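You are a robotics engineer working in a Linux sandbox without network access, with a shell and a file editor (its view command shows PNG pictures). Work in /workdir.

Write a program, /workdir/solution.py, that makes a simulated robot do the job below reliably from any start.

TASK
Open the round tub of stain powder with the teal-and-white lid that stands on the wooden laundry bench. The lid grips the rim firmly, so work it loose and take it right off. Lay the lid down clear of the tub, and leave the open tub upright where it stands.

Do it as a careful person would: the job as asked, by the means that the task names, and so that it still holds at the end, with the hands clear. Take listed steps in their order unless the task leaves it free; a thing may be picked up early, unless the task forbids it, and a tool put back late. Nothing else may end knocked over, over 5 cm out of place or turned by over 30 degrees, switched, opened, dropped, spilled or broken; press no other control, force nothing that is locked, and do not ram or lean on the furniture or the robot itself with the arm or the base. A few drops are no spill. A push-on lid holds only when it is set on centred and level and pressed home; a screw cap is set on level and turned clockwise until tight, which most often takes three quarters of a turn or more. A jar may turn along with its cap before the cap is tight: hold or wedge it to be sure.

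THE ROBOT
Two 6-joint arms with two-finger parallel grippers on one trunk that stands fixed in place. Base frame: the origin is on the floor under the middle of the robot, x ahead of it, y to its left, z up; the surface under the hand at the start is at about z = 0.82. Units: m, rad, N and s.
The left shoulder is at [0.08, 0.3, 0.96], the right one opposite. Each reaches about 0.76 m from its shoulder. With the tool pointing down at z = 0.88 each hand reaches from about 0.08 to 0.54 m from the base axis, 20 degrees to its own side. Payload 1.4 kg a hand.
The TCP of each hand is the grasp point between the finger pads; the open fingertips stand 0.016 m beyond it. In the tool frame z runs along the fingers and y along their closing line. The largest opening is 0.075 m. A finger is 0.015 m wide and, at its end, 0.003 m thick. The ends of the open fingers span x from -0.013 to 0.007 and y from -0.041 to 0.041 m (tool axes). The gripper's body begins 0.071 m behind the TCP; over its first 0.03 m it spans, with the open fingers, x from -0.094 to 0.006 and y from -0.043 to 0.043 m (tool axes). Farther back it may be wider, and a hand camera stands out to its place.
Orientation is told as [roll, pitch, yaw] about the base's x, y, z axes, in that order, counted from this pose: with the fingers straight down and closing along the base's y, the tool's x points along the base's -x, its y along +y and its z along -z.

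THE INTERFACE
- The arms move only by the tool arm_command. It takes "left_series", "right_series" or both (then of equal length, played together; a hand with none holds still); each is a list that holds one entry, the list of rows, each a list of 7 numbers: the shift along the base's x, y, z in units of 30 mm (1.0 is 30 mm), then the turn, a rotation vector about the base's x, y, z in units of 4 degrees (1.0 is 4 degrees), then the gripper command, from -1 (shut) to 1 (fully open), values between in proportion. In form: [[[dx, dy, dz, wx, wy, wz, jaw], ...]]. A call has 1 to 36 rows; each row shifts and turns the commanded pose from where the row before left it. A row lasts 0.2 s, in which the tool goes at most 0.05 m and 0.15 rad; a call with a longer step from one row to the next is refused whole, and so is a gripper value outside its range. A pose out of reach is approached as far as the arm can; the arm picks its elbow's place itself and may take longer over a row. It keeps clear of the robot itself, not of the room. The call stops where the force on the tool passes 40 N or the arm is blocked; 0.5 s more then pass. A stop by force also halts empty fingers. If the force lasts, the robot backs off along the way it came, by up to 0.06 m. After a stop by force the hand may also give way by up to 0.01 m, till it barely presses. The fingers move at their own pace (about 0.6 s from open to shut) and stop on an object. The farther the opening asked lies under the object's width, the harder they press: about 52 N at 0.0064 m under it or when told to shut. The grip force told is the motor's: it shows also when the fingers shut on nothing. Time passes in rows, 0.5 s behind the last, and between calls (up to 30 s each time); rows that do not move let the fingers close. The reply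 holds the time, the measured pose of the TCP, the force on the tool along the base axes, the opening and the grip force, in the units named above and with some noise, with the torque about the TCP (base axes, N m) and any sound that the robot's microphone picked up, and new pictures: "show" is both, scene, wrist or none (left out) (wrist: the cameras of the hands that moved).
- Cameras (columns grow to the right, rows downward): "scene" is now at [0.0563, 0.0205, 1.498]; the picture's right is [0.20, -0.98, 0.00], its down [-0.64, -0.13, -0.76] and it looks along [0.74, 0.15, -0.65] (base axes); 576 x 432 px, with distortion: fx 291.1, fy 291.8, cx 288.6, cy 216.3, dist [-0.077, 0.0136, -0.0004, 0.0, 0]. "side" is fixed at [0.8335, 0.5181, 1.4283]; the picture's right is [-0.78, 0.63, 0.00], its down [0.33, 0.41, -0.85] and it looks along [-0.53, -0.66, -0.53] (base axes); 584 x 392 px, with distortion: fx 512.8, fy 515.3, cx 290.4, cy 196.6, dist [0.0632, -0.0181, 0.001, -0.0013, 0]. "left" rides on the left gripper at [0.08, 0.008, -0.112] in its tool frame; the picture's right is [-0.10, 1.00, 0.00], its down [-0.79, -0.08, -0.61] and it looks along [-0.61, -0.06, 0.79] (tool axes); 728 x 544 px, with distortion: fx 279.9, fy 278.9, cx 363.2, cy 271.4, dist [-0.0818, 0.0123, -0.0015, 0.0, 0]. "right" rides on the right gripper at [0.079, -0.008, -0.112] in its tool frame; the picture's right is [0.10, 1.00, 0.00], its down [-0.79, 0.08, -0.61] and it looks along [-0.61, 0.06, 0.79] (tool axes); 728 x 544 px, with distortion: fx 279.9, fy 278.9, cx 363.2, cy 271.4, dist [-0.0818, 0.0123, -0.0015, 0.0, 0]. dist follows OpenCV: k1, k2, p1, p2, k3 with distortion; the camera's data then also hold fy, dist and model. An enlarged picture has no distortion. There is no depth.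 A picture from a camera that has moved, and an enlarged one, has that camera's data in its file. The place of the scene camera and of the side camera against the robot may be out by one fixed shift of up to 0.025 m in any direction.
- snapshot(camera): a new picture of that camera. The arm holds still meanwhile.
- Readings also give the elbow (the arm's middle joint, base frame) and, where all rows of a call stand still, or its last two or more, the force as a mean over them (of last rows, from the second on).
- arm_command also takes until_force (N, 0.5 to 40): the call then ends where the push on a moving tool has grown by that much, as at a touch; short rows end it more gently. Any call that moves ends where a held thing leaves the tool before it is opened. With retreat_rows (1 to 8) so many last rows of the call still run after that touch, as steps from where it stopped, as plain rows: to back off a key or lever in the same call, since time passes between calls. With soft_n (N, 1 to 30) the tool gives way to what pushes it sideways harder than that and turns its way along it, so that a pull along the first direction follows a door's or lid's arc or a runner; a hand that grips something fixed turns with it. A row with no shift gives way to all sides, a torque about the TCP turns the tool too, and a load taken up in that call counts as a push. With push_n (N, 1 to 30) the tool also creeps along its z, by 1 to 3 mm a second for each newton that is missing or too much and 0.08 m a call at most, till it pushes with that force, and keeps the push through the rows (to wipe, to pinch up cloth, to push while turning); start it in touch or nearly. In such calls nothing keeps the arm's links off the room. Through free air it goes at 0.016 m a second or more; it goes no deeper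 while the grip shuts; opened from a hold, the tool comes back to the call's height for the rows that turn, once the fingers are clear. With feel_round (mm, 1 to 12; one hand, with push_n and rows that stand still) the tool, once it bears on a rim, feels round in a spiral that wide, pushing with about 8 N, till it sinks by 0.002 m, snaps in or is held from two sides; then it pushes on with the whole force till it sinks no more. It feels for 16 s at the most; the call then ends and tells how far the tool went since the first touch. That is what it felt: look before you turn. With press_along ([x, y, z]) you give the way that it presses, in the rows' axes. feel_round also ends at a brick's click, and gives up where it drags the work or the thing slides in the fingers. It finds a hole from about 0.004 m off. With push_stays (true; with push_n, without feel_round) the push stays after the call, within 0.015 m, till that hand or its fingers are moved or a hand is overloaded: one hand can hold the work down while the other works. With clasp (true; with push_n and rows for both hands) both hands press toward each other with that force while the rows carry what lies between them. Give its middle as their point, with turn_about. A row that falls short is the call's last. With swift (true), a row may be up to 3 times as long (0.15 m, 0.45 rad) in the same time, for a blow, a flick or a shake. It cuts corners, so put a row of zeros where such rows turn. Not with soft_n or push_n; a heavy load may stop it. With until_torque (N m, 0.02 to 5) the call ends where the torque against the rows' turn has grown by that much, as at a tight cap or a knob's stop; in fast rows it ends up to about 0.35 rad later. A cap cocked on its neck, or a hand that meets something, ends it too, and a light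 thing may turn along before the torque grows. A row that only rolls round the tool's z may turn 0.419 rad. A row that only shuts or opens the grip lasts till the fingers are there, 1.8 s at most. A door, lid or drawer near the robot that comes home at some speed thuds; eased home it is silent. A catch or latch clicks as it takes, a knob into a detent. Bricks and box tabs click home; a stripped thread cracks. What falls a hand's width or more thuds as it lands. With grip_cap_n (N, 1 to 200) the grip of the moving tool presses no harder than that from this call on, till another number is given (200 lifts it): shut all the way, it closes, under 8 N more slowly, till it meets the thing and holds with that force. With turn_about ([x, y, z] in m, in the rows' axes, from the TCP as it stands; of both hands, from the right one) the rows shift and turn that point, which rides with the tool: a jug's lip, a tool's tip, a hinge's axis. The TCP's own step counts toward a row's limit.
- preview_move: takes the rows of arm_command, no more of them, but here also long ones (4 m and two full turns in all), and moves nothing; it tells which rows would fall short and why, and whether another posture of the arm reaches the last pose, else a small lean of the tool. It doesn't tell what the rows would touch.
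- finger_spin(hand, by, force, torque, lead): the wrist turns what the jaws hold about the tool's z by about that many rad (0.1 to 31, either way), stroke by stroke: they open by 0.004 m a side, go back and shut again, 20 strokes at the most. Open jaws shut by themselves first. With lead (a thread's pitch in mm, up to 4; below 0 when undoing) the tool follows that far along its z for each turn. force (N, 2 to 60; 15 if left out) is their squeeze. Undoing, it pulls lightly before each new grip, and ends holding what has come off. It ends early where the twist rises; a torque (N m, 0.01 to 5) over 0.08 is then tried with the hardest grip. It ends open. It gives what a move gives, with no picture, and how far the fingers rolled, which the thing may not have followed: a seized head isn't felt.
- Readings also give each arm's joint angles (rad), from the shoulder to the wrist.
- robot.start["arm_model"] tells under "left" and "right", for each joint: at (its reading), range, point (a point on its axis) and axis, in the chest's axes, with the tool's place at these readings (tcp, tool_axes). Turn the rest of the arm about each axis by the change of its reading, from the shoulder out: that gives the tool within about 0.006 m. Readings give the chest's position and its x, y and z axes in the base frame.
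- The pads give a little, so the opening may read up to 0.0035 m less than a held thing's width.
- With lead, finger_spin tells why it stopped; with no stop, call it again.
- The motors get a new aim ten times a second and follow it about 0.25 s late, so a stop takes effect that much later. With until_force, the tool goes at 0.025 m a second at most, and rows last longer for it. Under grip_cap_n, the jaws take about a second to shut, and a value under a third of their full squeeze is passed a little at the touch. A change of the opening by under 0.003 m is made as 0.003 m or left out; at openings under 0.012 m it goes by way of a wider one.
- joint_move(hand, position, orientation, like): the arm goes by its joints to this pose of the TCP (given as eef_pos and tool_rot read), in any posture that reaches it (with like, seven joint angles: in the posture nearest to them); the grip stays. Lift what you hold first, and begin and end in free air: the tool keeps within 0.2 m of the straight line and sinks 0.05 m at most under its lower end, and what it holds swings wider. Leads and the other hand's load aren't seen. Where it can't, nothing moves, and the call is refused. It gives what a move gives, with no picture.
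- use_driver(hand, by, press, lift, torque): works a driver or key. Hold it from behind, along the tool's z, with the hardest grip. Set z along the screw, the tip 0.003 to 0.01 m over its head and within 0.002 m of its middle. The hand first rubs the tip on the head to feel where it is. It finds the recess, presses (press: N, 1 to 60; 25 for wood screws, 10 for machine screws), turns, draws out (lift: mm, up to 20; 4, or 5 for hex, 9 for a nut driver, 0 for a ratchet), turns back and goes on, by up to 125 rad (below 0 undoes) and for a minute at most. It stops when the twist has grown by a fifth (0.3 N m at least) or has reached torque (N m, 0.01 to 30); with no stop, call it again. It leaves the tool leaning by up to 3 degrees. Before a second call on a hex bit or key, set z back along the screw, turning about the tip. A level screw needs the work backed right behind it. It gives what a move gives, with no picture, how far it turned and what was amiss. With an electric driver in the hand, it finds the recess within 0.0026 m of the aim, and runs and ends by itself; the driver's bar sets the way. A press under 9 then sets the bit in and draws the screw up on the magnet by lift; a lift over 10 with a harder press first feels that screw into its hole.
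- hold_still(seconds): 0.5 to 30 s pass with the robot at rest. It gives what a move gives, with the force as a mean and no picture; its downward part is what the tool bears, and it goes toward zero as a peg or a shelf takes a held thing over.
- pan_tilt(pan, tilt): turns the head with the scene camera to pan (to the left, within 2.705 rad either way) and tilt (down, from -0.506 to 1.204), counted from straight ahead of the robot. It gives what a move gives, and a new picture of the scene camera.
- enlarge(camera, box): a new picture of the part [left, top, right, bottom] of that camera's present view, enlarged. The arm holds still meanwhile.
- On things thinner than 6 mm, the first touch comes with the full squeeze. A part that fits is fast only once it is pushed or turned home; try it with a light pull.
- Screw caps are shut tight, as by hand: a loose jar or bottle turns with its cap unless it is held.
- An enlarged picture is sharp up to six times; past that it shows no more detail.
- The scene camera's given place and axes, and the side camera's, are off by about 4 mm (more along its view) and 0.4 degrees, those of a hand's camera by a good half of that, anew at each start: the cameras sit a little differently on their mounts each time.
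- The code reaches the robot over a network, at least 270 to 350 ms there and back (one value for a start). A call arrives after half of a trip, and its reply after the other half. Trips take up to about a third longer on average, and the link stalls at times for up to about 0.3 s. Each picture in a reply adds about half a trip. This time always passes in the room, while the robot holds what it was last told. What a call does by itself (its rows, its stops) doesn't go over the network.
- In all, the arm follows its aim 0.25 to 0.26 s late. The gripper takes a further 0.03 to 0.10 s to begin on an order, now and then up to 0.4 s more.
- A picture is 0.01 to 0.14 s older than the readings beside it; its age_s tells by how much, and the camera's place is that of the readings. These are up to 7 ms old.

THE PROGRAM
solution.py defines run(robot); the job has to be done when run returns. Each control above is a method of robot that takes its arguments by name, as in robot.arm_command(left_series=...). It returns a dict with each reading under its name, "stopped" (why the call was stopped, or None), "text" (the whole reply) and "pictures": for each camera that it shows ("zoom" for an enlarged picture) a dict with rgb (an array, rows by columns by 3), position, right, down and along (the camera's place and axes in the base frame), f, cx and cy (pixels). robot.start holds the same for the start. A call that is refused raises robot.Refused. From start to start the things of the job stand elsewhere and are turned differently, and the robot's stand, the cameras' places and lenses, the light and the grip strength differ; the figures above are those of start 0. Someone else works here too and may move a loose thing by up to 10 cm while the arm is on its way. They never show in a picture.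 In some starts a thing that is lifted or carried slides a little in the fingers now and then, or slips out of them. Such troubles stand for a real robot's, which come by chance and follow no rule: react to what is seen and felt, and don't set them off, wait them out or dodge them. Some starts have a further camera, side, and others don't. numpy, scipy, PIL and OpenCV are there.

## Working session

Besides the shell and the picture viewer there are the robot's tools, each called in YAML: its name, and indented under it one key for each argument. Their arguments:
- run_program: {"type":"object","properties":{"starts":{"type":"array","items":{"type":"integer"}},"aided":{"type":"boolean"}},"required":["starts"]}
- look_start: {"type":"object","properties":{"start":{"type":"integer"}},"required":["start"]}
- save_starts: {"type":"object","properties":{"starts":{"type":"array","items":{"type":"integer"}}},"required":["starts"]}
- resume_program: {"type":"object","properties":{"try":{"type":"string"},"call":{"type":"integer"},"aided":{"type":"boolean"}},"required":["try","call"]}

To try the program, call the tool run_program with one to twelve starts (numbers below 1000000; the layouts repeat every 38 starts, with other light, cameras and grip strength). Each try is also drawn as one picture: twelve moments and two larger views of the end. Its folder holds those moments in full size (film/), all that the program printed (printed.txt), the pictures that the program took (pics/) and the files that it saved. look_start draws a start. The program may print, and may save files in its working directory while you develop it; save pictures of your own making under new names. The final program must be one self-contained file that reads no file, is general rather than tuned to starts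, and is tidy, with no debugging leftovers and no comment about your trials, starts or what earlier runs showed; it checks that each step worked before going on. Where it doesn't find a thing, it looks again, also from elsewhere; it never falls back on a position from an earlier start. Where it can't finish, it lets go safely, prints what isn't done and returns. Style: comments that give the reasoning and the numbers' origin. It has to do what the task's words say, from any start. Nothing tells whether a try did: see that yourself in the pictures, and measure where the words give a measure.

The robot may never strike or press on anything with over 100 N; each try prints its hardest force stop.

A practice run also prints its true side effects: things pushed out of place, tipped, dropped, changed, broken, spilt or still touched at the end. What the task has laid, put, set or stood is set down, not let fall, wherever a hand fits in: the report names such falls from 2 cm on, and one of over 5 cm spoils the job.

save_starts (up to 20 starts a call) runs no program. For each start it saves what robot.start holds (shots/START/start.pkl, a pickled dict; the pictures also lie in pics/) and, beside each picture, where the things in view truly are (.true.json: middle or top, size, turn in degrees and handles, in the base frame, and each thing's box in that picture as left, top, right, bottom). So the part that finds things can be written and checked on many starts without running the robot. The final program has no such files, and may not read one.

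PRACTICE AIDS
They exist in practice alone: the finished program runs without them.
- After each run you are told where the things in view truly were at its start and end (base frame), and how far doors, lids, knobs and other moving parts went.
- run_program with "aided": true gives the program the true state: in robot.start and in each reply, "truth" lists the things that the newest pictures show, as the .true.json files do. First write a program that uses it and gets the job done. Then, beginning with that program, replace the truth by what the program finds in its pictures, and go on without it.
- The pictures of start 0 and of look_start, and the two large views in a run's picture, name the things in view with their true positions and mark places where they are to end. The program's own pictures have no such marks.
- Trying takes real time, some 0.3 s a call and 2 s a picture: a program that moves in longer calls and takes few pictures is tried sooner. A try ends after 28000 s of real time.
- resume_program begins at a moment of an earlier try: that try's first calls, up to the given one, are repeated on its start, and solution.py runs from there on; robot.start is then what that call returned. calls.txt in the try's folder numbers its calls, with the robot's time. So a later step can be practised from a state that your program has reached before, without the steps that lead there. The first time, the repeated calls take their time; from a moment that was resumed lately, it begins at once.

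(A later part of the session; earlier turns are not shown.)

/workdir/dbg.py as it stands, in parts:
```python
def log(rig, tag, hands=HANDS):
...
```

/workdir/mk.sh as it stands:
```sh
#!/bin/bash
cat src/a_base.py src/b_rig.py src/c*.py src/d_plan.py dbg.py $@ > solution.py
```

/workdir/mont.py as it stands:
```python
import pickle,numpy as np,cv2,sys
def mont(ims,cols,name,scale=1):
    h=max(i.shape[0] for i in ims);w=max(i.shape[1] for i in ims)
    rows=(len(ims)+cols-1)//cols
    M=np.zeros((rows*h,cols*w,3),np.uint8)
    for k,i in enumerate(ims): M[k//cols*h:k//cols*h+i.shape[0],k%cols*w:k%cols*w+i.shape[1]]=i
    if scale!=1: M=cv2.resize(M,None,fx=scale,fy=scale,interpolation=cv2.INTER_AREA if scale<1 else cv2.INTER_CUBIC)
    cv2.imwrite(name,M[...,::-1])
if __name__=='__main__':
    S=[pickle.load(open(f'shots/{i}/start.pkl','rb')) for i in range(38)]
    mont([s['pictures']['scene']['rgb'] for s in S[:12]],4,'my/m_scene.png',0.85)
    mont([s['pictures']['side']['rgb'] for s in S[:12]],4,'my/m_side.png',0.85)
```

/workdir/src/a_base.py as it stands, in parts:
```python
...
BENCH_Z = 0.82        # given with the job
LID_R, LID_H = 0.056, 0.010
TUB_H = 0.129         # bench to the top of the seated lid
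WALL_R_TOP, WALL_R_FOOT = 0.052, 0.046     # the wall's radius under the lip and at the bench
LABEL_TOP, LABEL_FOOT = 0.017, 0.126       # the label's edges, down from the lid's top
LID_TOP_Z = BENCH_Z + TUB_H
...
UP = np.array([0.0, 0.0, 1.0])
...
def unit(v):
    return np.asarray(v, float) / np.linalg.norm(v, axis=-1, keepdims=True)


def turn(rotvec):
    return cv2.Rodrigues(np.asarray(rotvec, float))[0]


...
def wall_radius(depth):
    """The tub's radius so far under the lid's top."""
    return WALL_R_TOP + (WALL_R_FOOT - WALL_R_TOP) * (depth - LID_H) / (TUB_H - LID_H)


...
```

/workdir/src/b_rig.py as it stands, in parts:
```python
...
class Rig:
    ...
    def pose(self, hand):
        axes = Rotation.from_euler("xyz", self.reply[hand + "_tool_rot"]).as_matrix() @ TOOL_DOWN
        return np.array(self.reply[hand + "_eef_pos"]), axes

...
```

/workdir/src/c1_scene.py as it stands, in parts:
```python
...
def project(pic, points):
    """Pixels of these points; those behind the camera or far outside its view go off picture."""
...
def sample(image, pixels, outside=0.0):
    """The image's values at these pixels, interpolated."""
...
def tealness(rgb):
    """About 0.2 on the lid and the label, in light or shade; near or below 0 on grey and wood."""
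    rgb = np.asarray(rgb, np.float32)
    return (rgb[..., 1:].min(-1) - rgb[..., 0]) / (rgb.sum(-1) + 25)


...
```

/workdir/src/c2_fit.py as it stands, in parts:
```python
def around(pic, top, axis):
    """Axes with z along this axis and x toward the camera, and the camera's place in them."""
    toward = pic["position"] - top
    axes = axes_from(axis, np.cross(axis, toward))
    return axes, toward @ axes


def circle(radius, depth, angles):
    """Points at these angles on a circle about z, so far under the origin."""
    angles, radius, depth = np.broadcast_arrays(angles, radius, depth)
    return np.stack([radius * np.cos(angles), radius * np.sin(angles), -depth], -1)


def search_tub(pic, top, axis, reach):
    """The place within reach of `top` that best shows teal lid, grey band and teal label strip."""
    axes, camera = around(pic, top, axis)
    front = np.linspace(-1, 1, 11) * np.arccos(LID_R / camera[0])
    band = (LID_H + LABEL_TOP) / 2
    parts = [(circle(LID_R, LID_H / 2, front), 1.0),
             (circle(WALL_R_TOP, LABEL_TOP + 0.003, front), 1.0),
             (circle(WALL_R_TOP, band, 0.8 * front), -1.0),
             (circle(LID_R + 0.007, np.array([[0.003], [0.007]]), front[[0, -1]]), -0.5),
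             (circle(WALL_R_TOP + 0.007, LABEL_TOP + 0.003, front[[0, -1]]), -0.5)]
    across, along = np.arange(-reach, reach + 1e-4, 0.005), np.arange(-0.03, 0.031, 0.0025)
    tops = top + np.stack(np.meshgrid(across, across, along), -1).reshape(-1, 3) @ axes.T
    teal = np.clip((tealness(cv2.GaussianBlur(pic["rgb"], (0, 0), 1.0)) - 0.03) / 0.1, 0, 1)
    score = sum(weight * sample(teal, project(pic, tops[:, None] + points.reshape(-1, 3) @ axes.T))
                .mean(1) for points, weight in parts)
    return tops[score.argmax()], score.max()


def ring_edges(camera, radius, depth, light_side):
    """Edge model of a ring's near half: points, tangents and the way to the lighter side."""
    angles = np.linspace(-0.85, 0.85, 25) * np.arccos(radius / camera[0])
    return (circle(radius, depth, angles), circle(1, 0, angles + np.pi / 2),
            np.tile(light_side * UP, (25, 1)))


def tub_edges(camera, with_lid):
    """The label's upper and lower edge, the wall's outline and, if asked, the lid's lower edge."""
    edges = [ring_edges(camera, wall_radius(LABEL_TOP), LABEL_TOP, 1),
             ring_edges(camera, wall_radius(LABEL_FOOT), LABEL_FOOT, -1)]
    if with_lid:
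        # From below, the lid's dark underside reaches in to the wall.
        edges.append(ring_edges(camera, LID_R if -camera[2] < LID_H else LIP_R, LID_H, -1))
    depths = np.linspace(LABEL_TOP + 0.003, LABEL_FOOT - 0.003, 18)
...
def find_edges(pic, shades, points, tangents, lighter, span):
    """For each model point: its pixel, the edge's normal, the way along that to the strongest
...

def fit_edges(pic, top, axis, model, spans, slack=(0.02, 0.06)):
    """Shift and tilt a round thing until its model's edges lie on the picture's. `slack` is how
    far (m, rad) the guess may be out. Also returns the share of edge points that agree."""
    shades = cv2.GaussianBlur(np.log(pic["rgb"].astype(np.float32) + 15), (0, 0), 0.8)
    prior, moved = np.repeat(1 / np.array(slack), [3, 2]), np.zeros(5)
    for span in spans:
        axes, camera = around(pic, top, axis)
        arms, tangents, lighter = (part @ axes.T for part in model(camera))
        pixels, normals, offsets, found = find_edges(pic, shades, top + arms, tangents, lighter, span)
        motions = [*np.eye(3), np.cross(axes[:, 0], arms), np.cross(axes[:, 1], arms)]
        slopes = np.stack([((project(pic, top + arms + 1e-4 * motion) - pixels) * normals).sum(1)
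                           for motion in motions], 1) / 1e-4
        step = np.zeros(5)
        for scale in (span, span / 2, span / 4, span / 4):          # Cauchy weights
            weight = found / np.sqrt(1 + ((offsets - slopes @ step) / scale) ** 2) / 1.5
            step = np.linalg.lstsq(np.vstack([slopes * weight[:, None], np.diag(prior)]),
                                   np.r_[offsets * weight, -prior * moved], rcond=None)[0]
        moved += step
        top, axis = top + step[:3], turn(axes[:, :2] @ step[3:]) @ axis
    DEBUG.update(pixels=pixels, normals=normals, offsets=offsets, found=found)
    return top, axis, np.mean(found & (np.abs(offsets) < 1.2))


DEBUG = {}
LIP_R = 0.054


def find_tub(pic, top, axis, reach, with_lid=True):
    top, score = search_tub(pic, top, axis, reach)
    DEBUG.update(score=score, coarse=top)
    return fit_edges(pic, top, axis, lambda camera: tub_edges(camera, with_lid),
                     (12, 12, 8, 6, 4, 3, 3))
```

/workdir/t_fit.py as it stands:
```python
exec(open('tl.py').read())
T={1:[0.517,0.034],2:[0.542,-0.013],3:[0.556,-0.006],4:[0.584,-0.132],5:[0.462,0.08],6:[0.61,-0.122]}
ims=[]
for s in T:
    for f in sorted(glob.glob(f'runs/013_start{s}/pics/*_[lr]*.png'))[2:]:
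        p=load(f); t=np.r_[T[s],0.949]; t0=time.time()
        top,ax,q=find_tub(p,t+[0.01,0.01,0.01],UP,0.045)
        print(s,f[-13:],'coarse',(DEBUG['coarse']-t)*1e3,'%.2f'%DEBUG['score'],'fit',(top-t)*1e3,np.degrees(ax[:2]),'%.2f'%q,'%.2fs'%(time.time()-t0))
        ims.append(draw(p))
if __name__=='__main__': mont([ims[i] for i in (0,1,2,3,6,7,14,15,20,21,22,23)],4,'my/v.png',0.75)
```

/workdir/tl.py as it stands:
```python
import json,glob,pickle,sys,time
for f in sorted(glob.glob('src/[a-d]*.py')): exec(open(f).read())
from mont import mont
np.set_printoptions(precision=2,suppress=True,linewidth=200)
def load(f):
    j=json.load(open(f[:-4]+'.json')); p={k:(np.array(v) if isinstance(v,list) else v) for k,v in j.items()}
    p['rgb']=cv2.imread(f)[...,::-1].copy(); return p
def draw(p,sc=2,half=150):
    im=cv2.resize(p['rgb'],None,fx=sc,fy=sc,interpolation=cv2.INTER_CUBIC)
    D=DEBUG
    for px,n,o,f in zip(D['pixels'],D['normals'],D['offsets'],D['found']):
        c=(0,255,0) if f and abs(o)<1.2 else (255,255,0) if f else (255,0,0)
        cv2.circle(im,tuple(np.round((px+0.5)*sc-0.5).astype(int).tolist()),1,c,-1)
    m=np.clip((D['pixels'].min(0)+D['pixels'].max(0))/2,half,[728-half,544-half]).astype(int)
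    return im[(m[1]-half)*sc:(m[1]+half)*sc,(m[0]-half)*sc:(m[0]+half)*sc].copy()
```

View /workdir/my/v.png

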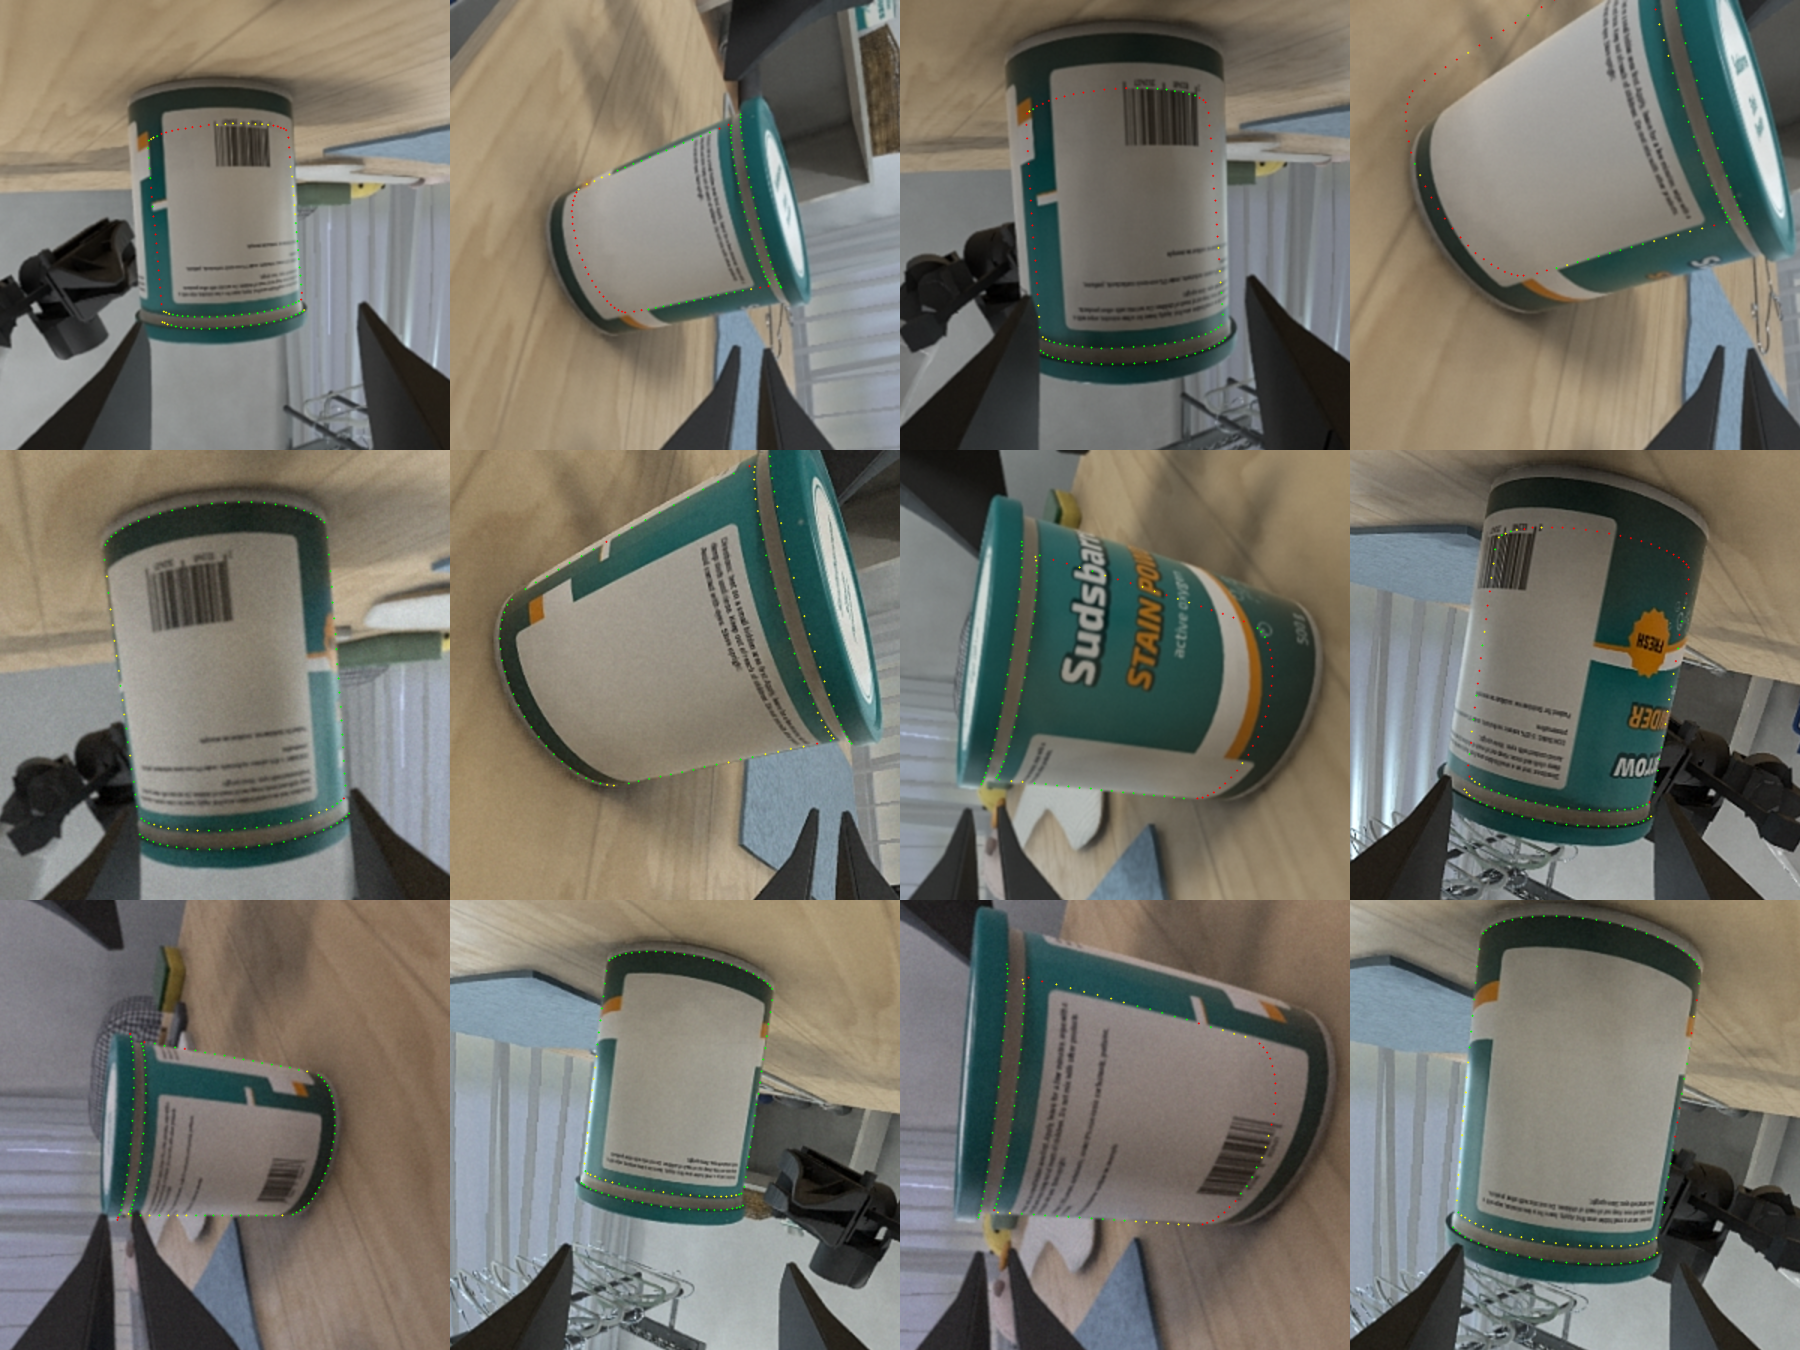

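```bash
cd /workdir && python - <<'EOF'
s=open('src/c2_fit.py').read()
i=s.index('def find_tub')
s=s[:i]+'''def find_tub(pic, top, axis, reach, with_lid=True):
    def model(camera):
        return tub_edges(camera, with_lid)

    top, score = search_tub(pic, top, axis, reach)
    DEBUG.update(score=score, coarse=top)
    shades = cv2.GaussianBlur(np.log(pic["rgb"].astype(np.float32) + 15), (0, 0), 0.8)
    axes, _ = around(pic, top, axis)
    sight = unit(top + LID_R * axes[:, 0] - LID_H * axis - pic["position"])
    fits = [fit_edges(pic, shades, top + way * sight, axis, model, (10, 8, 6, 4, 3))
            for way in np.arange(-0.048, 0.013, 0.006)]
    DEBUG.update(qs=np.array([f[2] for f in fits]))
    top, axis, _ = max(fits, key=lambda fit: fit[2])
    return fit_edges(pic, shades, top, axis, model, (4, 3, 3))
'''
s=s.replace('def fit_edges(pic, top,','def fit_edges(pic, shades, top,').replace('''    shades = cv2.GaussianBlur(np.log(pic["rgb"].astype(np.float32) + 15), (0, 0), 0.8)
    prior,''','    prior,')
open('src/c2_fit.py','w').write(s)
s=open('t_fit.py').read().replace("'%.2fs'%(time.time()-t0))","'%.2fs'%(time.time()-t0),DEBUG['qs'])").replace("'coarse',(DEBUG['coarse']-t)*1e3,","")
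open('t_fit.py','w').write(s)
EOF
python t_fit.py
```

```text
1 /007_left.png 1.54 fit [-10.94  -6.13  16.03] [-3.99 -0.82] 0.92 0.29s [0.57 0.92 0.92 0.92 0.93 0.93 0.92 0.54 0.51 0.54 0.52]
1 008_right.png 1.44 fit [-4.86 17.42  9.42] [-4.54  2.2 ] 0.81 0.28s [0.51 0.52 0.53 0.5  0.77 0.64 0.66 0.68 0.68 0.68 0.68]
1 /011_left.png 1.52 fit [-9.79 -5.35 15.56] [-3.93 -0.51] 0.84 0.29s [0.84 0.38 0.85 0.84 0.85 0.83 0.54 0.49 0.55 0.55 0.52]
1 012_right.png 1.19 fit [-10.21  15.03   7.05] [-5.37  0.85] 0.70 0.27s [0.25 0.69 0.69 0.7  0.34 0.56 0.31 0.36 0.41 0.41 0.44]
2 /007_left.png 1.77 fit [-3.66 -5.75  2.4 ] [ 0.11 -0.01] 0.84 0.22s [0.81 0.81 0.8  0.8  0.8  0.81 0.79 0.79 0.8  0.68 0.66]
2 008_right.png 1.62 fit [-2.92  3.36  4.94] [-2.92  1.59] 0.84 0.20s [0.85 0.85 0.84 0.85 0.84 0.84 0.85 0.86 0.84 0.6  0.59]
2 /011_left.png 1.60 fit [-3.74 -4.9   2.44] [-0.16 -0.02] 0.81 0.19s [0.84 0.39 0.86 0.86 0.42 0.84 0.85 0.86 0.84 0.62 0.54]
2 012_right.png 1.63 fit [-1.3   9.28 -0.52] [-2.11  3.31] 0.68 0.20s [0.56 0.68 0.68 0.68 0.6  0.56 0.54 0.54 0.57 0.54 0.51]
3 /007_left.png 1.75 fit [ 17.79  -7.65 -15.44] [ 5.44 -2.83] 0.78 0.20s [0.77 0.78 0.79 0.8  0.8  0.8  0.79 0.82 0.79 0.62 0.63]
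3 008_right.png 1.76 fit [3.45 9.13 3.15] [-2.    1.74] 0.73 0.19s [0.76 0.76 0.75 0.75 0.75 0.74 0.76 0.76 0.76 0.64 0.64]
3 /011_left.png 1.68 fit [14.7   0.12 -8.96] [ 3.85 -1.36] 0.68 0.22s [0.32 0.38 0.35 0.68 0.59 0.6  0.58 0.51 0.62 0.64 0.59]
3 012_right.png 1.63 fit [1.13 9.81 6.34] [-2.05  1.32] 0.72 0.24s [0.14 0.21 0.48 0.71 0.73 0.71 0.73 0.72 0.72 0.73 0.52]
4 /007_left.png 1.65 fit [16.59 -3.8  -6.88] [ 4.9  -1.29] 0.94 0.23s [0.93 0.95 0.94 0.94 0.94 0.95 0.94 0.94 0.7  0.63 0.64]
4 008_right.png 1.41 fit [ 9.04 -1.34 -0.79] [ 4.71 -2.93] 0.86 0.25s [0.86 0.86 0.86 0.86 0.86 0.86 0.56 0.52 0.58 0.55 0.57]
4 /011_left.png 1.67 fit [18.48 -2.08 -2.18] [ 4.69 -1.61] 0.78 0.24s [0.77 0.78 0.78 0.79 0.81 0.78 0.81 0.63 0.62 0.62 0.62]
4 013_right.png 1.46 fit [ 7.9   0.77 -1.89] [ 4.84 -2.81] 0.72 0.27s [0.54 0.74 0.71 0.74 0.73 0.44 0.48 0.41 0.42 0.48 0.48]
5 /007_left.png 1.68 fit [-0.04 -9.02 -2.41] [-0.05 -1.35] 0.96 0.25s [0.95 0.95 0.95 0.96 0.96 0.95 0.95 0.95 0.95 0.95 0.95]
5 008_right.png 1.61 fit [10.19  6.6  -3.5 ] [2.04 0.89] 0.87 0.32s [0.88 0.89 0.89 0.89 0.89 0.88 0.89 0.89 0.89 0.88 0.89]
5 /011_left.png 1.54 fit [ 0.16 -8.84 -1.71] [ 0.   -1.55] 0.86 0.24s [0.23 0.44 0.86 0.88 0.87 0.88 0.88 0.88 0.87 0.88 0.45]
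5 013_right.png 1.74 fit [ 7.55  7.72 -1.06] [1.62 0.76] 0.71 0.23s [0.31 0.39 0.73 0.73 0.73 0.72 0.71 0.71 0.73 0.64 0.51]
6 /007_left.png 1.39 fit [ 23.06   0.09 -11.93] [ 7.58 -1.86] 0.59 0.22s [0.43 0.35 0.47 0.59 0.58 0.57 0.58 0.49 0.53 0.47 0.46]
6 008_right.png 1.74 fit [ 16.37   3.53 -16.62] [4.11 1.19] 0.78 0.27s [0.77 0.78 0.77 0.76 0.77 0.77 0.66 0.64 0.68 0.66 0.68]
6 /011_left.png 1.47 fit [ 30.43 -26.51  -2.57] [ 6.32 -1.79] 0.61 0.20s [0.17 0.25 0.29 0.3  0.28 0.26 0.3  0.46 0.6  0.6  0.6 ]
6 013_right.png 1.66 fit [ 13.79   5.82 -13.13] [3.66 0.93] 0.63 0.22s [0.64 0.64 0.63 0.62 0.64 0.63 0.63 0.64 0.64 0.5  0.64]
```

```bash
cd /workdir && cat > calib.py <<'EOF'
exec(open('tl.py').read())
from scipy.optimize import least_squares
T={1:[0.517,0.034],2:[0.542,-0.013],3:[0.556,-0.006],4:[0.584,-0.132],5:[0.462,0.08],6:[0.61,-0.122]}
data=[]
for s in T:
    for f in sorted(glob.glob(f'runs/013_start{s}/pics/*_[lr]*.png'))[2:]:
        p=load(f); t=np.r_[T[s],0.949]
        top,ax,q=find_tub(p,t+[0.01,0.01,0.01],UP,0.045)
        if q>0.67: data.append([p,cv2.GaussianBlur(np.log(p['rgb'].astype(np.float32)+15),(0,0),0.8),top,ax,f])
names=['LABEL_TOP','LABEL_FOOT','WALL_R_TOP','WALL_R_FOOT','LIP_R','LIP_D']
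LIP_D=0.010
def model(camera,below):
    edges=[ring_edges(camera, wall_radius(LABEL_TOP), LABEL_TOP, 1),ring_edges(camera, wall_radius(LABEL_FOOT), LABEL_FOOT, -1)]
    edges.append(ring_edges(camera, LIP_R if below else LID_R, LIP_D if below else LID_H, -1))
    depths = np.linspace(LABEL_TOP + 0.003, LABEL_FOOT - 0.003, 18)
    for angle in np.array([-1, 1]) * np.arccos(wall_radius(-camera[2]) / camera[0]):
        edges.append((circle(wall_radius(depths), depths, angle), np.tile(UP, (18, 1)),np.zeros((18, 3))))
    depths=np.linspace(0.004,0.009,6)
    for angle in np.array([-1, 1]) * np.arccos(LID_R / camera[0]):
        edges.append((circle(LID_R, depths, angle), np.tile(UP, (6, 1)),np.zeros((6, 3))))
    return [np.concatenate(part) for part in zip(*edges)]
G=globals()
for it in range(6):
    A=[];b=[];n=len(data);R=[]
    for k,(p,sh,top,ax,f) in enumerate(data):
        axes,cam=around(p,top,ax); below=-cam[2]>LID_H
        arms,tg,li=(x@axes.T for x in model(cam,below))
        px,nm,off,found=find_edges(p,sh,top+arms,tg,li,4 if it<3 else 3)
        J=np.zeros((len(px),5*n+len(names)))
        for j,m in enumerate([*np.eye(3),np.cross(axes[:,0],arms),np.cross(axes[:,1],arms)]):
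            J[:,5*k+j]=((project(p,top+arms+1e-4*m)-px)*nm).sum(1)/1e-4
        for j,nme in enumerate(names):
            G[nme]+=1e-4; a2=model(cam,below)[0]@axes.T; G[nme]-=1e-4
            J[:,5*n+j]=((project(p,top+a2)-px)*nm).sum(1)/1e-4
        A.append(J[found]);b.append(off[found]);R.append((below,np.where(found,off,np.nan)))
    A=np.vstack(A);b=np.concatenate(b);x=np.zeros(A.shape[1])
    for _ in range(6):
        w=1/np.sqrt(1+((b-A@x)/0.8)**2); x=np.linalg.lstsq(np.vstack([A*w[:,None],np.eye(len(x))*5]),np.r_[b*w,np.zeros(len(x))],rcond=None)[0]
    for k,d in enumerate(data):
        axes,_=around(d[0],d[2],d[3]); d[2]=d[2]+x[5*k:5*k+3]; d[3]=turn(axes[:,:2]@x[5*k+3:5*k+5])@d[3]
    for j,nme in enumerate(names): G[nme]+=x[5*n+j]
    print({k:round(float(G[k])*1e3,2) for k in names},np.median(np.abs(b)),np.mean(np.abs(b)<1.2))
for bl in(True,False): print(np.nanmedian([r for k,r in R if k==bl],0).round(1))
for p,sh,top,ax,f in data: print(f[5:],(top-np.r_[T[int(f[14])],0.949])*1e3,np.degrees(ax[:2]))
EOF
python calib.py 2>&1 | grep -v Warn
```

```text
{'LABEL_TOP': 16.02, 'LABEL_FOOT': 128.21, 'WALL_R_TOP': 52.6, 'WALL_R_FOOT': 47.1, 'LIP_R': 54.22, 'LIP_D': 10.07} 0.5860280622581696 0.7833130822195221
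{'LABEL_TOP': 15.98, 'LABEL_FOOT': 128.3, 'WALL_R_TOP': 52.63, 'WALL_R_FOOT': 47.19, 'LIP_R': 54.23, 'LIP_D': 10.05} 0.25191538431469634 0.8852525252525253
{'LABEL_TOP': 15.98, 'LABEL_FOOT': 128.36, 'WALL_R_TOP': 52.67, 'WALL_R_FOOT': 47.18, 'LIP_R': 54.28, 'LIP_D': 10.05} 0.24113230877936762 0.8818292189397006
{'LABEL_TOP': 15.98, 'LABEL_FOOT': 128.24, 'WALL_R_TOP': 52.66, 'WALL_R_FOOT': 47.19, 'LIP_R': 54.23, 'LIP_D': 10.04} 0.24636911533323505 0.8966908797417272
{'LABEL_TOP': 15.97, 'LABEL_FOOT': 128.29, 'WALL_R_TOP': 52.67, 'WALL_R_FOOT': 47.2, 'LIP_R': 54.25, 'LIP_D': 10.04} 0.239341335631296 0.8962188254223652
{'LABEL_TOP': 15.97, 'LABEL_FOOT': 128.29, 'WALL_R_TOP': 52.68, 'WALL_R_FOOT': 47.22, 'LIP_R': 54.26, 'LIP_D': 10.04} 0.24375285753627568 0.8996372430471584
[-0.8  0.1  0.1  0.1  0.1 -0.   0.1  0.  -0.1 -0.1 -0.1 -0.1 -0.1 -0.1 -0.1 -0.1 -0.1 -0.1 -0.   0.   0.1  0.   0.1  0.  -0.3  0.1 -0.2 -0.1  0.  -0.1  0.   0.   0.   0.   0.1  0.   0.3  0.1  0.
  0.   0.   0.   0.1  0.1 -0.   0.  -0.  -0.  -0.1  0.2 -0.   0.1 -0.  -0.1 -0.1 -0.1 -0.  -0.1  0.   0.1  0.1  0.1  0.1  0.1  0.  -0.  -0.  -0.1 -0.3 -0.1 -0.3 -0.1  0.   0.2  0.2 -0.4 -0.2 -0.
  0.5  0.4  0.4  0.4  0.4  0.4  0.8  0.6 -0.8 -0.3 -0.1  0.1  0.1 -0.3 -0.2  0.1  1.7  0.1 -0.  -0.4 -0.7 -0.4 -0.4 -0.2 -0.4 -0.2 -0.  -0.2 -0.4  0.  -0.3 -0.3  0.4 -0.3 -0.5 -0.4 -0.1  0.1 -2.
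 -0.1 -0.1  0.2  0.  -0.3  1.6]
[ 0.2  0.4  0.2  0.3  0.2  0.1  0.1  0.   0.  -0.  -0.  -0.1 -0.1 -0.2 -0.  -0.1 -0.  -0.1 -0.  -0.1  0.   0.1  0.   0.1  0.3  0.7  0.5  0.3  0.1  0.1  0.  -0.   0.  -0.  -0.  -0.  -0.1 -0.1 -0.1
 -0.2 -0.1 -0.1 -0.3 -0.2 -0.3 -0.3 -0.2 -0.3  0.   0.4  0.2  0.2  0.1  0.1  0.1  0.   0.   0.  -0.1 -0.   0.  -0.  -0.  -0.   0.   0.   0.  -0.   0.1  0.2  0.1  0.  -0.  -0.1 -0.  -0.9 -0.9 -1.1
 -0.5 -0.2 -0.2 -0.2 -0.2 -0.   0.   0.   0.2  0.1  0.3  0.2  0.1  0.1 -1.8 -0.3 -0.   0.9  0.2 -0.2  0.3  0.1  0.1 -0.1 -0.1  0.1  0.5  0.5 -0.4  0.3  0.5  0.5  1.   0.4  0.2  0.1  0.   0.   0.6
  0.2  0.1  0.5  0.3  0.2  0.1]
013_start1/pics/007_left.png [ -8.78 -10.9   17.4 ] [-4.48 -0.37]
013_start1/pics/008_right.png [-3.11 20.69  9.18] [-5.1  1.4]
013_start1/pics/011_left.png [-8.11 -8.26 17.18] [-4.41  0.29]
013_start1/pics/012_right.png [-9.24 17.38  6.79] [-5.69  0.07]
013_start2/pics/007_left.png [ -1.56 -10.6    3.58] [-0.16  0.58]
013_start2/pics/008_right.png [-0.21  6.4   4.34] [-3.41  0.97]
013_start2/pics/011_left.png [-2.47 -7.99  3.86] [-0.57  0.67]
013_start2/pics/012_right.png [-0.25 11.31 -0.77] [-2.74  2.48]
013_start3/pics/007_left.png [ 17.66  -6.85 -13.77] [ 3.87 -1.04]
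013_start3/pics/008_right.png [ 5.36 13.45  4.53] [-2.28  1.13]
013_start3/pics/011_left.png [13.63  1.38 -7.14] [2.42 0.46]
013_start3/pics/012_right.png [ 2.42 12.86  7.96] [-2.47  0.81]
013_start4/pics/007_left.png [18.65 -7.91 -7.75] [ 4.49 -0.73]
013_start4/pics/008_right.png [11.67  2.51  0.4 ] [ 4.32 -3.36]
013_start4/pics/011_left.png [19.4  -4.21 -2.41] [ 4.23 -0.7 ]
013_start4/pics/013_right.png [ 9.98  3.27 -0.45] [ 4.41 -3.41]
013_start5/pics/007_left.png [  2.87 -13.78  -1.34] [-0.62 -1.04]
013_start5/pics/008_right.png [11.98  9.63 -3.81] [1.36 0.06]
013_start5/pics/011_left.png [  2.5  -11.71  -0.5 ] [-0.39 -0.88]
013_start5/pics/013_right.png [ 8.28  9.48 -1.01] [ 1.13 -0.19]
013_start6/pics/008_right.png [ 19.65   6.9  -15.59] [3.8  0.51]
```

```bash
cd /workdir && python - <<'EOF'
s=open('src/a_base.py').read()
s=s.replace('LID_R, LID_H = 0.056, 0.010','LID_R, LID_H = 0.0555, 0.010\nLIP_R = 0.0533        # where the lid\'s dark underside ends, seen from below')
s=s.replace('WALL_R_TOP, WALL_R_FOOT = 0.052, 0.046    ','WALL_R_TOP, WALL_R_FOOT = 0.0517, 0.0464  ').replace('LABEL_TOP, LABEL_FOOT = 0.017, 0.126 ','LABEL_TOP, LABEL_FOOT = 0.0158, 0.126')
open('src/a_base.py','w').write(s)
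s=open('src/c2_fit.py').read().replace('LIP_R = 0.054\n','')
open('src/c2_fit.py','w').write(s)
s=open('t_fit.py').read().replace("(0,1,2,3,6,7,14,15,20,21,22,23)],4,'my/v.png',0.75","(3,7,10,20,22,23)],3,'my/v.png',0.9")
open('t_fit.py','w').write(s)
EOF
python t_fit.py
```

```text
1 /007_left.png 1.47 fit [-10.99  -6.07  16.2 ] [-4.35 -0.13] 0.93 0.28s [0.66 0.64 0.93 0.93 0.93 0.92 0.92 0.92 0.93 0.51 0.56]
1 008_right.png 1.41 fit [-3.84 18.37  8.7 ] [-4.59  2.07] 0.81 0.31s [0.51 0.53 0.54 0.53 0.83 0.83 0.84 0.64 0.67 0.66 0.65]
1 /011_left.png 1.42 fit [-9.79 -4.77 15.78] [-4.27  0.42] 0.90 0.30s [0.35 0.37 0.53 0.55 0.9  0.9  0.9  0.9  0.33 0.32 0.32]
1 012_right.png 1.20 fit [-10.6   14.02   7.22] [-5.71  0.07] 0.84 0.31s [0.51 0.37 0.35 0.5  0.49 0.47 0.6  0.31 0.37 0.37 0.38]
2 /007_left.png 1.76 fit [-3.52 -5.95  2.47] [-0.03  0.51] 0.83 0.30s [0.82 0.82 0.82 0.82 0.82 0.82 0.82 0.82 0.82 0.82 0.82]
2 008_right.png 1.61 fit [-3.45  2.6   5.06] [-3.48  0.9 ] 0.92 0.30s [0.91 0.93 0.93 0.94 0.94 0.95 0.95 0.95 0.94 0.95 0.59]
2 /011_left.png 1.60 fit [-3.96 -4.22  2.72] [-0.41  0.88] 0.88 0.29s [0.88 0.54 0.89 0.88 0.59 0.89 0.89 0.88 0.88 0.89 0.47]
2 012_right.png 1.56 fit [-1.92  8.57 -0.42] [-2.67  2.59] 0.89 0.29s [0.87 0.89 0.89 0.89 0.89 0.82 0.75 0.68 0.59 0.54 0.52]
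3 /007_left.png 1.72 fit [ 16.45  -5.65 -14.41] [ 4.63 -1.74] 0.83 0.29s [0.83 0.83 0.82 0.83 0.83 0.83 0.82 0.82 0.83 0.86 0.84]
3 008_right.png 1.75 fit [2.88 8.78 3.49] [-2.48  1.1 ] 0.87 0.29s [0.41 0.42 0.87 0.87 0.87 0.87 0.87 0.87 0.87 0.87 0.87]
3 /011_left.png 1.67 fit [13.93  1.16 -8.58] [ 3.27 -0.59] 0.85 0.29s [0.63 0.75 0.75 0.76 0.75 0.76 0.76 0.53 0.5  0.57 0.56]
3 012_right.png 1.62 fit [0.58 8.94 6.78] [-2.49  0.52] 0.92 0.28s [0.35 0.37 0.38 0.93 0.92 0.93 0.92 0.92 0.92 0.92 0.75]
4 /007_left.png 1.67 fit [16.09 -2.98 -6.65] [ 4.44 -0.51] 0.93 0.28s [0.94 0.93 0.92 0.93 0.93 0.93 0.93 0.93 0.93 0.66 0.55]
4 008_right.png 1.37 fit [ 8.78 -1.78 -0.53] [ 4.3 -3.6] 0.93 0.29s [0.67 0.69 0.68 0.66 0.66 0.93 0.93 0.93 0.93 0.93 0.59]
4 /011_left.png 1.67 fit [17.93 -0.9  -1.87] [ 4.25 -0.69] 0.91 0.29s [0.41 0.9  0.89 0.89 0.9  0.89 0.92 0.89 0.51 0.45 0.43]
4 013_right.png 1.39 fit [ 7.41  0.35 -1.55] [ 4.33 -3.37] 0.88 0.30s [0.59 0.59 0.59 0.89 0.89 0.89 0.5  0.5  0.49 0.47 0.51]
5 /007_left.png 1.65 fit [-0.03 -9.22 -2.29] [-0.5  -0.88] 0.95 0.32s [0.95 0.95 0.95 0.95 0.95 0.95 0.95 0.95 0.95 0.95 0.95]
5 008_right.png 1.60 fit [ 9.77  5.72 -3.3 ] [1.56 0.1 ] 0.91 0.31s [0.9  0.91 0.91 0.91 0.92 0.92 0.92 0.92 0.93 0.93 0.93]
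5 /011_left.png 1.52 fit [-0.19 -8.87 -1.59] [-0.63 -1.06] 0.96 0.31s [0.58 0.96 0.96 0.96 0.96 0.96 0.96 0.96 0.96 0.65 0.96]
5 013_right.png 1.72 fit [ 7.03  6.27 -0.57] [ 1.19 -0.16] 0.89 0.31s [0.47 0.61 0.54 0.89 0.89 0.89 0.89 0.89 0.89 0.9  0.9 ]
6 /007_left.png 1.38 fit [ 25.45  -4.53 -14.41] [ 8.36 -2.52] 0.60 0.30s [0.42 0.49 0.36 0.48 0.57 0.56 0.47 0.5  0.49 0.5  0.45]
6 008_right.png 1.67 fit [ 15.85   2.64 -16.15] [3.6  0.34] 0.86 0.32s [0.88 0.88 0.88 0.88 0.88 0.87 0.68 0.68 0.69 0.69 0.69]
6 /011_left.png 1.41 fit [ 30.89 -25.76  -2.55] [ 6.6  -1.15] 0.53 0.30s [0.16 0.36 0.39 0.36 0.4  0.42 0.5  0.5  0.5  0.4  0.51]
6 013_right.png 1.64 fit [ 13.26   5.09 -12.7 ] [3.2  0.27] 0.86 0.30s [0.32 0.76 0.86 0.86 0.86 0.86 0.86 0.86 0.85 0.86 0.88]
```

View /workdir/my/v.png

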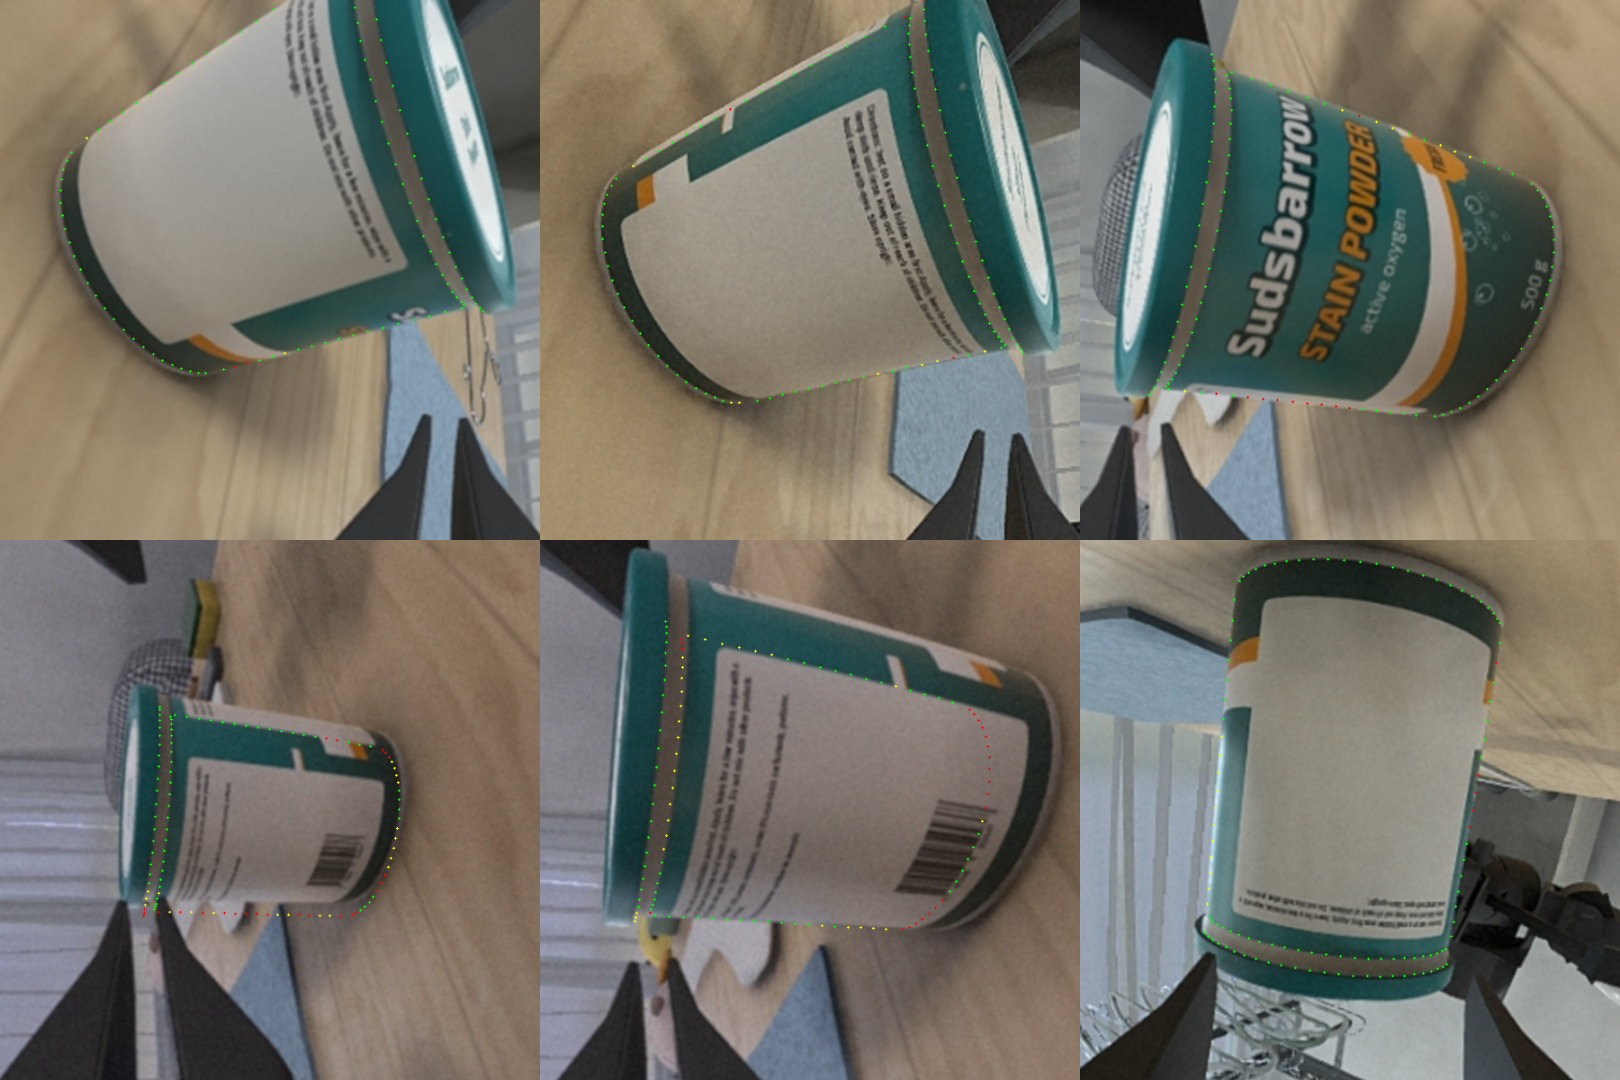

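```bash
cd /workdir && python - <<'EOF'
s=open('src/c2_fit.py').read()
i=s.index('def search_tub'); j=s.index('def ring_edges')
s=s[:i]+'''def search_tub(pic, top, axis, reach):
    """Guesses (top, axis), best first, for the tub within `reach` of `top`: random poses are
    rated by the colours that they predict, and the best are scattered ever less widely."""
    axes, camera = around(pic, top, axis)
    ends = np.array([-1, 1]) * np.arccos(LID_R / camera[0])
    front = np.linspace(-0.75, 0.75, 9) * ends[1]
    lid, band, strip = LID_H / 2, (LID_H + LABEL_TOP) / 2, LABEL_TOP + 0.003
    blurred = cv2.GaussianBlur(pic["rgb"], (0, 0), 1.0)
    teal = np.clip((tealness(blurred) - 0.03) / 0.1, 0, 1)
    dark = np.clip((90.0 - blurred[..., 0]) / 40, 0, 1)
    clues = [(teal, circle(LID_R, lid, front), 1.0),
             (teal, circle(WALL_R_TOP, strip, front), 1.0),
             (teal, circle(WALL_R_TOP, band, front), -1.0),
             (teal, circle(LID_R + 0.003, lid, ends), -1.0),
             (teal, circle(WALL_R_TOP + 0.003, strip, ends), -1.0),
             (dark, circle(WALL_R_FOOT, LABEL_FOOT - 0.004, front), 0.7),
             (dark, circle(WALL_R_FOOT + 0.004, TUB_H + 0.004, front), -0.7)]
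    random, spread = np.random.default_rng(0), np.array([reach, reach, 0.03, 0.12, 0.12])
    poses = random.uniform(-1, 1, (20000, 5)) * spread
    for share in (0.2, 0.14, 0.1, 0.07, 0.05, 0.03, 0):
        shift, tilt = poses[:, None, :3], poses[:, None, 3:] @ np.eye(3)[:2]
        score = sum(weight * sample(image, project(
            pic, top + (points + shift + np.cross(tilt, points)) @ axes.T)).mean(1)
            for image, points, weight in clues)
        best = poses[np.argsort(-score)[:150]]
        poses = np.tile(best, (20, 1)) + random.normal(size=(3000, 5)) * spread * share
        poses[:150] = best
    DEBUG.update(score=score.max())
    return [(top + axes @ pose[:3], turn(axes[:, :2] @ pose[3:]) @ axis) for pose in best[::15]]


'''+s[j:]
i=s.index('def find_tub')
s=s[:i]+'''def find_tub(pic, top, axis, reach, with_lid=True):
    def model(camera):
        return tub_edges(camera, with_lid)

    shades = cv2.GaussianBlur(np.log(pic["rgb"].astype(np.float32) + 15), (0, 0), 0.8)
    fits = [fit_edges(pic, shades, *guess, model, (8, 6, 4, 3))
            for guess in search_tub(pic, top, axis, reach)]
    DEBUG.update(qs=np.array([f[2] for f in fits]))
    top, axis, _ = max(fits, key=lambda fit: fit[2])
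    return fit_edges(pic, shades, top, axis, model, (4, 3, 3))
'''
open('src/c2_fit.py','w').write(s)
EOF
python t_fit.py
```

```text
1 /007_left.png 2.48 fit [-11.    -6.06  16.21] [-4.34 -0.12] 0.94 0.65s [0.92 0.92 0.92 0.92 0.92 0.92 0.92 0.91 0.92 0.92]
1 008_right.png 2.52 fit [-3.99 18.21  8.77] [-4.64  2.02] 0.83 0.62s [0.8  0.8  0.8  0.81 0.8  0.8  0.81 0.8  0.81 0.81]
1 /011_left.png 2.27 fit [-9.81 -4.8  15.78] [-4.27  0.4 ] 0.90 0.64s [0.9  0.91 0.9  0.9  0.9  0.9  0.9  0.9  0.88 0.89]
1 012_right.png 2.45 fit [-10.59  14.03   7.21] [-5.71  0.07] 0.84 0.64s [0.83 0.83 0.83 0.83 0.83 0.84 0.83 0.83 0.83 0.83]
2 /007_left.png 2.59 fit [-3.58 -5.95  2.47] [-0.12  0.49] 0.82 0.64s [0.82 0.82 0.82 0.82 0.82 0.82 0.82 0.82 0.82 0.82]
2 008_right.png 2.47 fit [-3.3   2.77  4.95] [-3.42  0.94] 0.93 0.66s [0.49 0.5  0.89 0.5  0.5  0.5  0.5  0.5  0.5  0.5 ]
2 /011_left.png 2.55 fit [-3.97 -4.22  2.72] [-0.43  0.88] 0.88 0.67s [0.89 0.88 0.88 0.89 0.89 0.88 0.89 0.88 0.89 0.89]
2 012_right.png 2.41 fit [-1.9   8.62 -0.45] [-2.66  2.61] 0.89 0.44s [0.87 0.87 0.89 0.87 0.87 0.87 0.89 0.88 0.87 0.88]
3 /007_left.png 2.55 fit [ 16.42  -5.61 -14.38] [ 4.6  -1.73] 0.83 0.43s [0.82 0.83 0.83 0.86 0.84 0.82 0.83 0.82 0.83 0.85]
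3 008_right.png 2.56 fit [2.87 8.79 3.49] [-2.49  1.1 ] 0.87 0.49s [0.87 0.87 0.87 0.87 0.87 0.87 0.87 0.87 0.87 0.87]
3 /011_left.png 2.51 fit [13.99  1.07 -8.65] [ 3.29 -0.63] 0.83 0.43s [0.75 0.77 0.75 0.75 0.73 0.74 0.75 0.74 0.75 0.75]
3 012_right.png 2.56 fit [0.59 8.94 6.78] [-2.49  0.51] 0.92 0.66s [0.92 0.92 0.92 0.92 0.92 0.92 0.92 0.93 0.92 0.92]
4 /007_left.png 2.62 fit [16.25 -3.2  -6.79] [ 4.51 -0.6 ] 0.93 0.68s [0.94 0.94 0.94 0.94 0.94 0.94 0.94 0.94 0.94 0.94]
4 008_right.png 2.53 fit [ 8.79 -1.78 -0.53] [ 4.3  -3.61] 0.93 0.68s [0.93 0.93 0.93 0.93 0.93 0.93 0.93 0.93 0.93 0.93]
4 /011_left.png 2.59 fit [17.99 -1.02 -1.93] [ 4.27 -0.73] 0.91 0.65s [0.89 0.92 0.91 0.91 0.92 0.92 0.92 0.92 0.91 0.89]
4 013_right.png 2.40 fit [ 7.43  0.35 -1.56] [ 4.35 -3.37] 0.88 0.65s [0.89 0.89 0.89 0.89 0.89 0.89 0.89 0.89 0.89 0.89]
5 /007_left.png 2.48 fit [-0.03 -9.23 -2.29] [-0.49 -0.89] 0.95 0.62s [0.95 0.95 0.95 0.95 0.95 0.95 0.95 0.95 0.95 0.95]
5 008_right.png 2.36 fit [ 9.77  5.73 -3.3 ] [1.56 0.09] 0.91 0.67s [0.93 0.93 0.92 0.91 0.93 0.9  0.93 0.92 0.93 0.93]
5 /011_left.png 2.42 fit [-0.19 -8.88 -1.59] [-0.63 -1.06] 0.96 0.66s [0.96 0.96 0.96 0.96 0.96 0.96 0.96 0.96 0.96 0.96]
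5 013_right.png 2.34 fit [ 7.08  6.35 -0.62] [ 1.21 -0.14] 0.89 0.64s [0.89 0.9  0.9  0.9  0.89 0.9  0.89 0.9  0.9  0.89]
6 /007_left.png 2.59 fit [14.38 -0.24 -8.03] [6.2  1.26] 0.91 0.64s [0.92 0.92 0.92 0.92 0.92 0.92 0.91 0.92 0.92 0.91]
6 008_right.png 2.53 fit [ 15.86   2.64 -16.16] [3.61 0.34] 0.87 0.64s [0.86 0.86 0.86 0.86 0.86 0.89 0.86 0.86 0.87 0.86]
6 /011_left.png 2.55 fit [13.88 -5.45  1.56] [ 7.28 -1.3 ] 0.77 0.68s [0.75 0.75 0.77 0.75 0.76 0.75 0.76 0.77 0.78 0.77]
6 013_right.png 2.54 fit [ 13.26   5.07 -12.7 ] [3.2  0.26] 0.86 0.67s [0.86 0.86 0.86 0.86 0.86 0.86 0.86 0.85 0.86 0.85]
```

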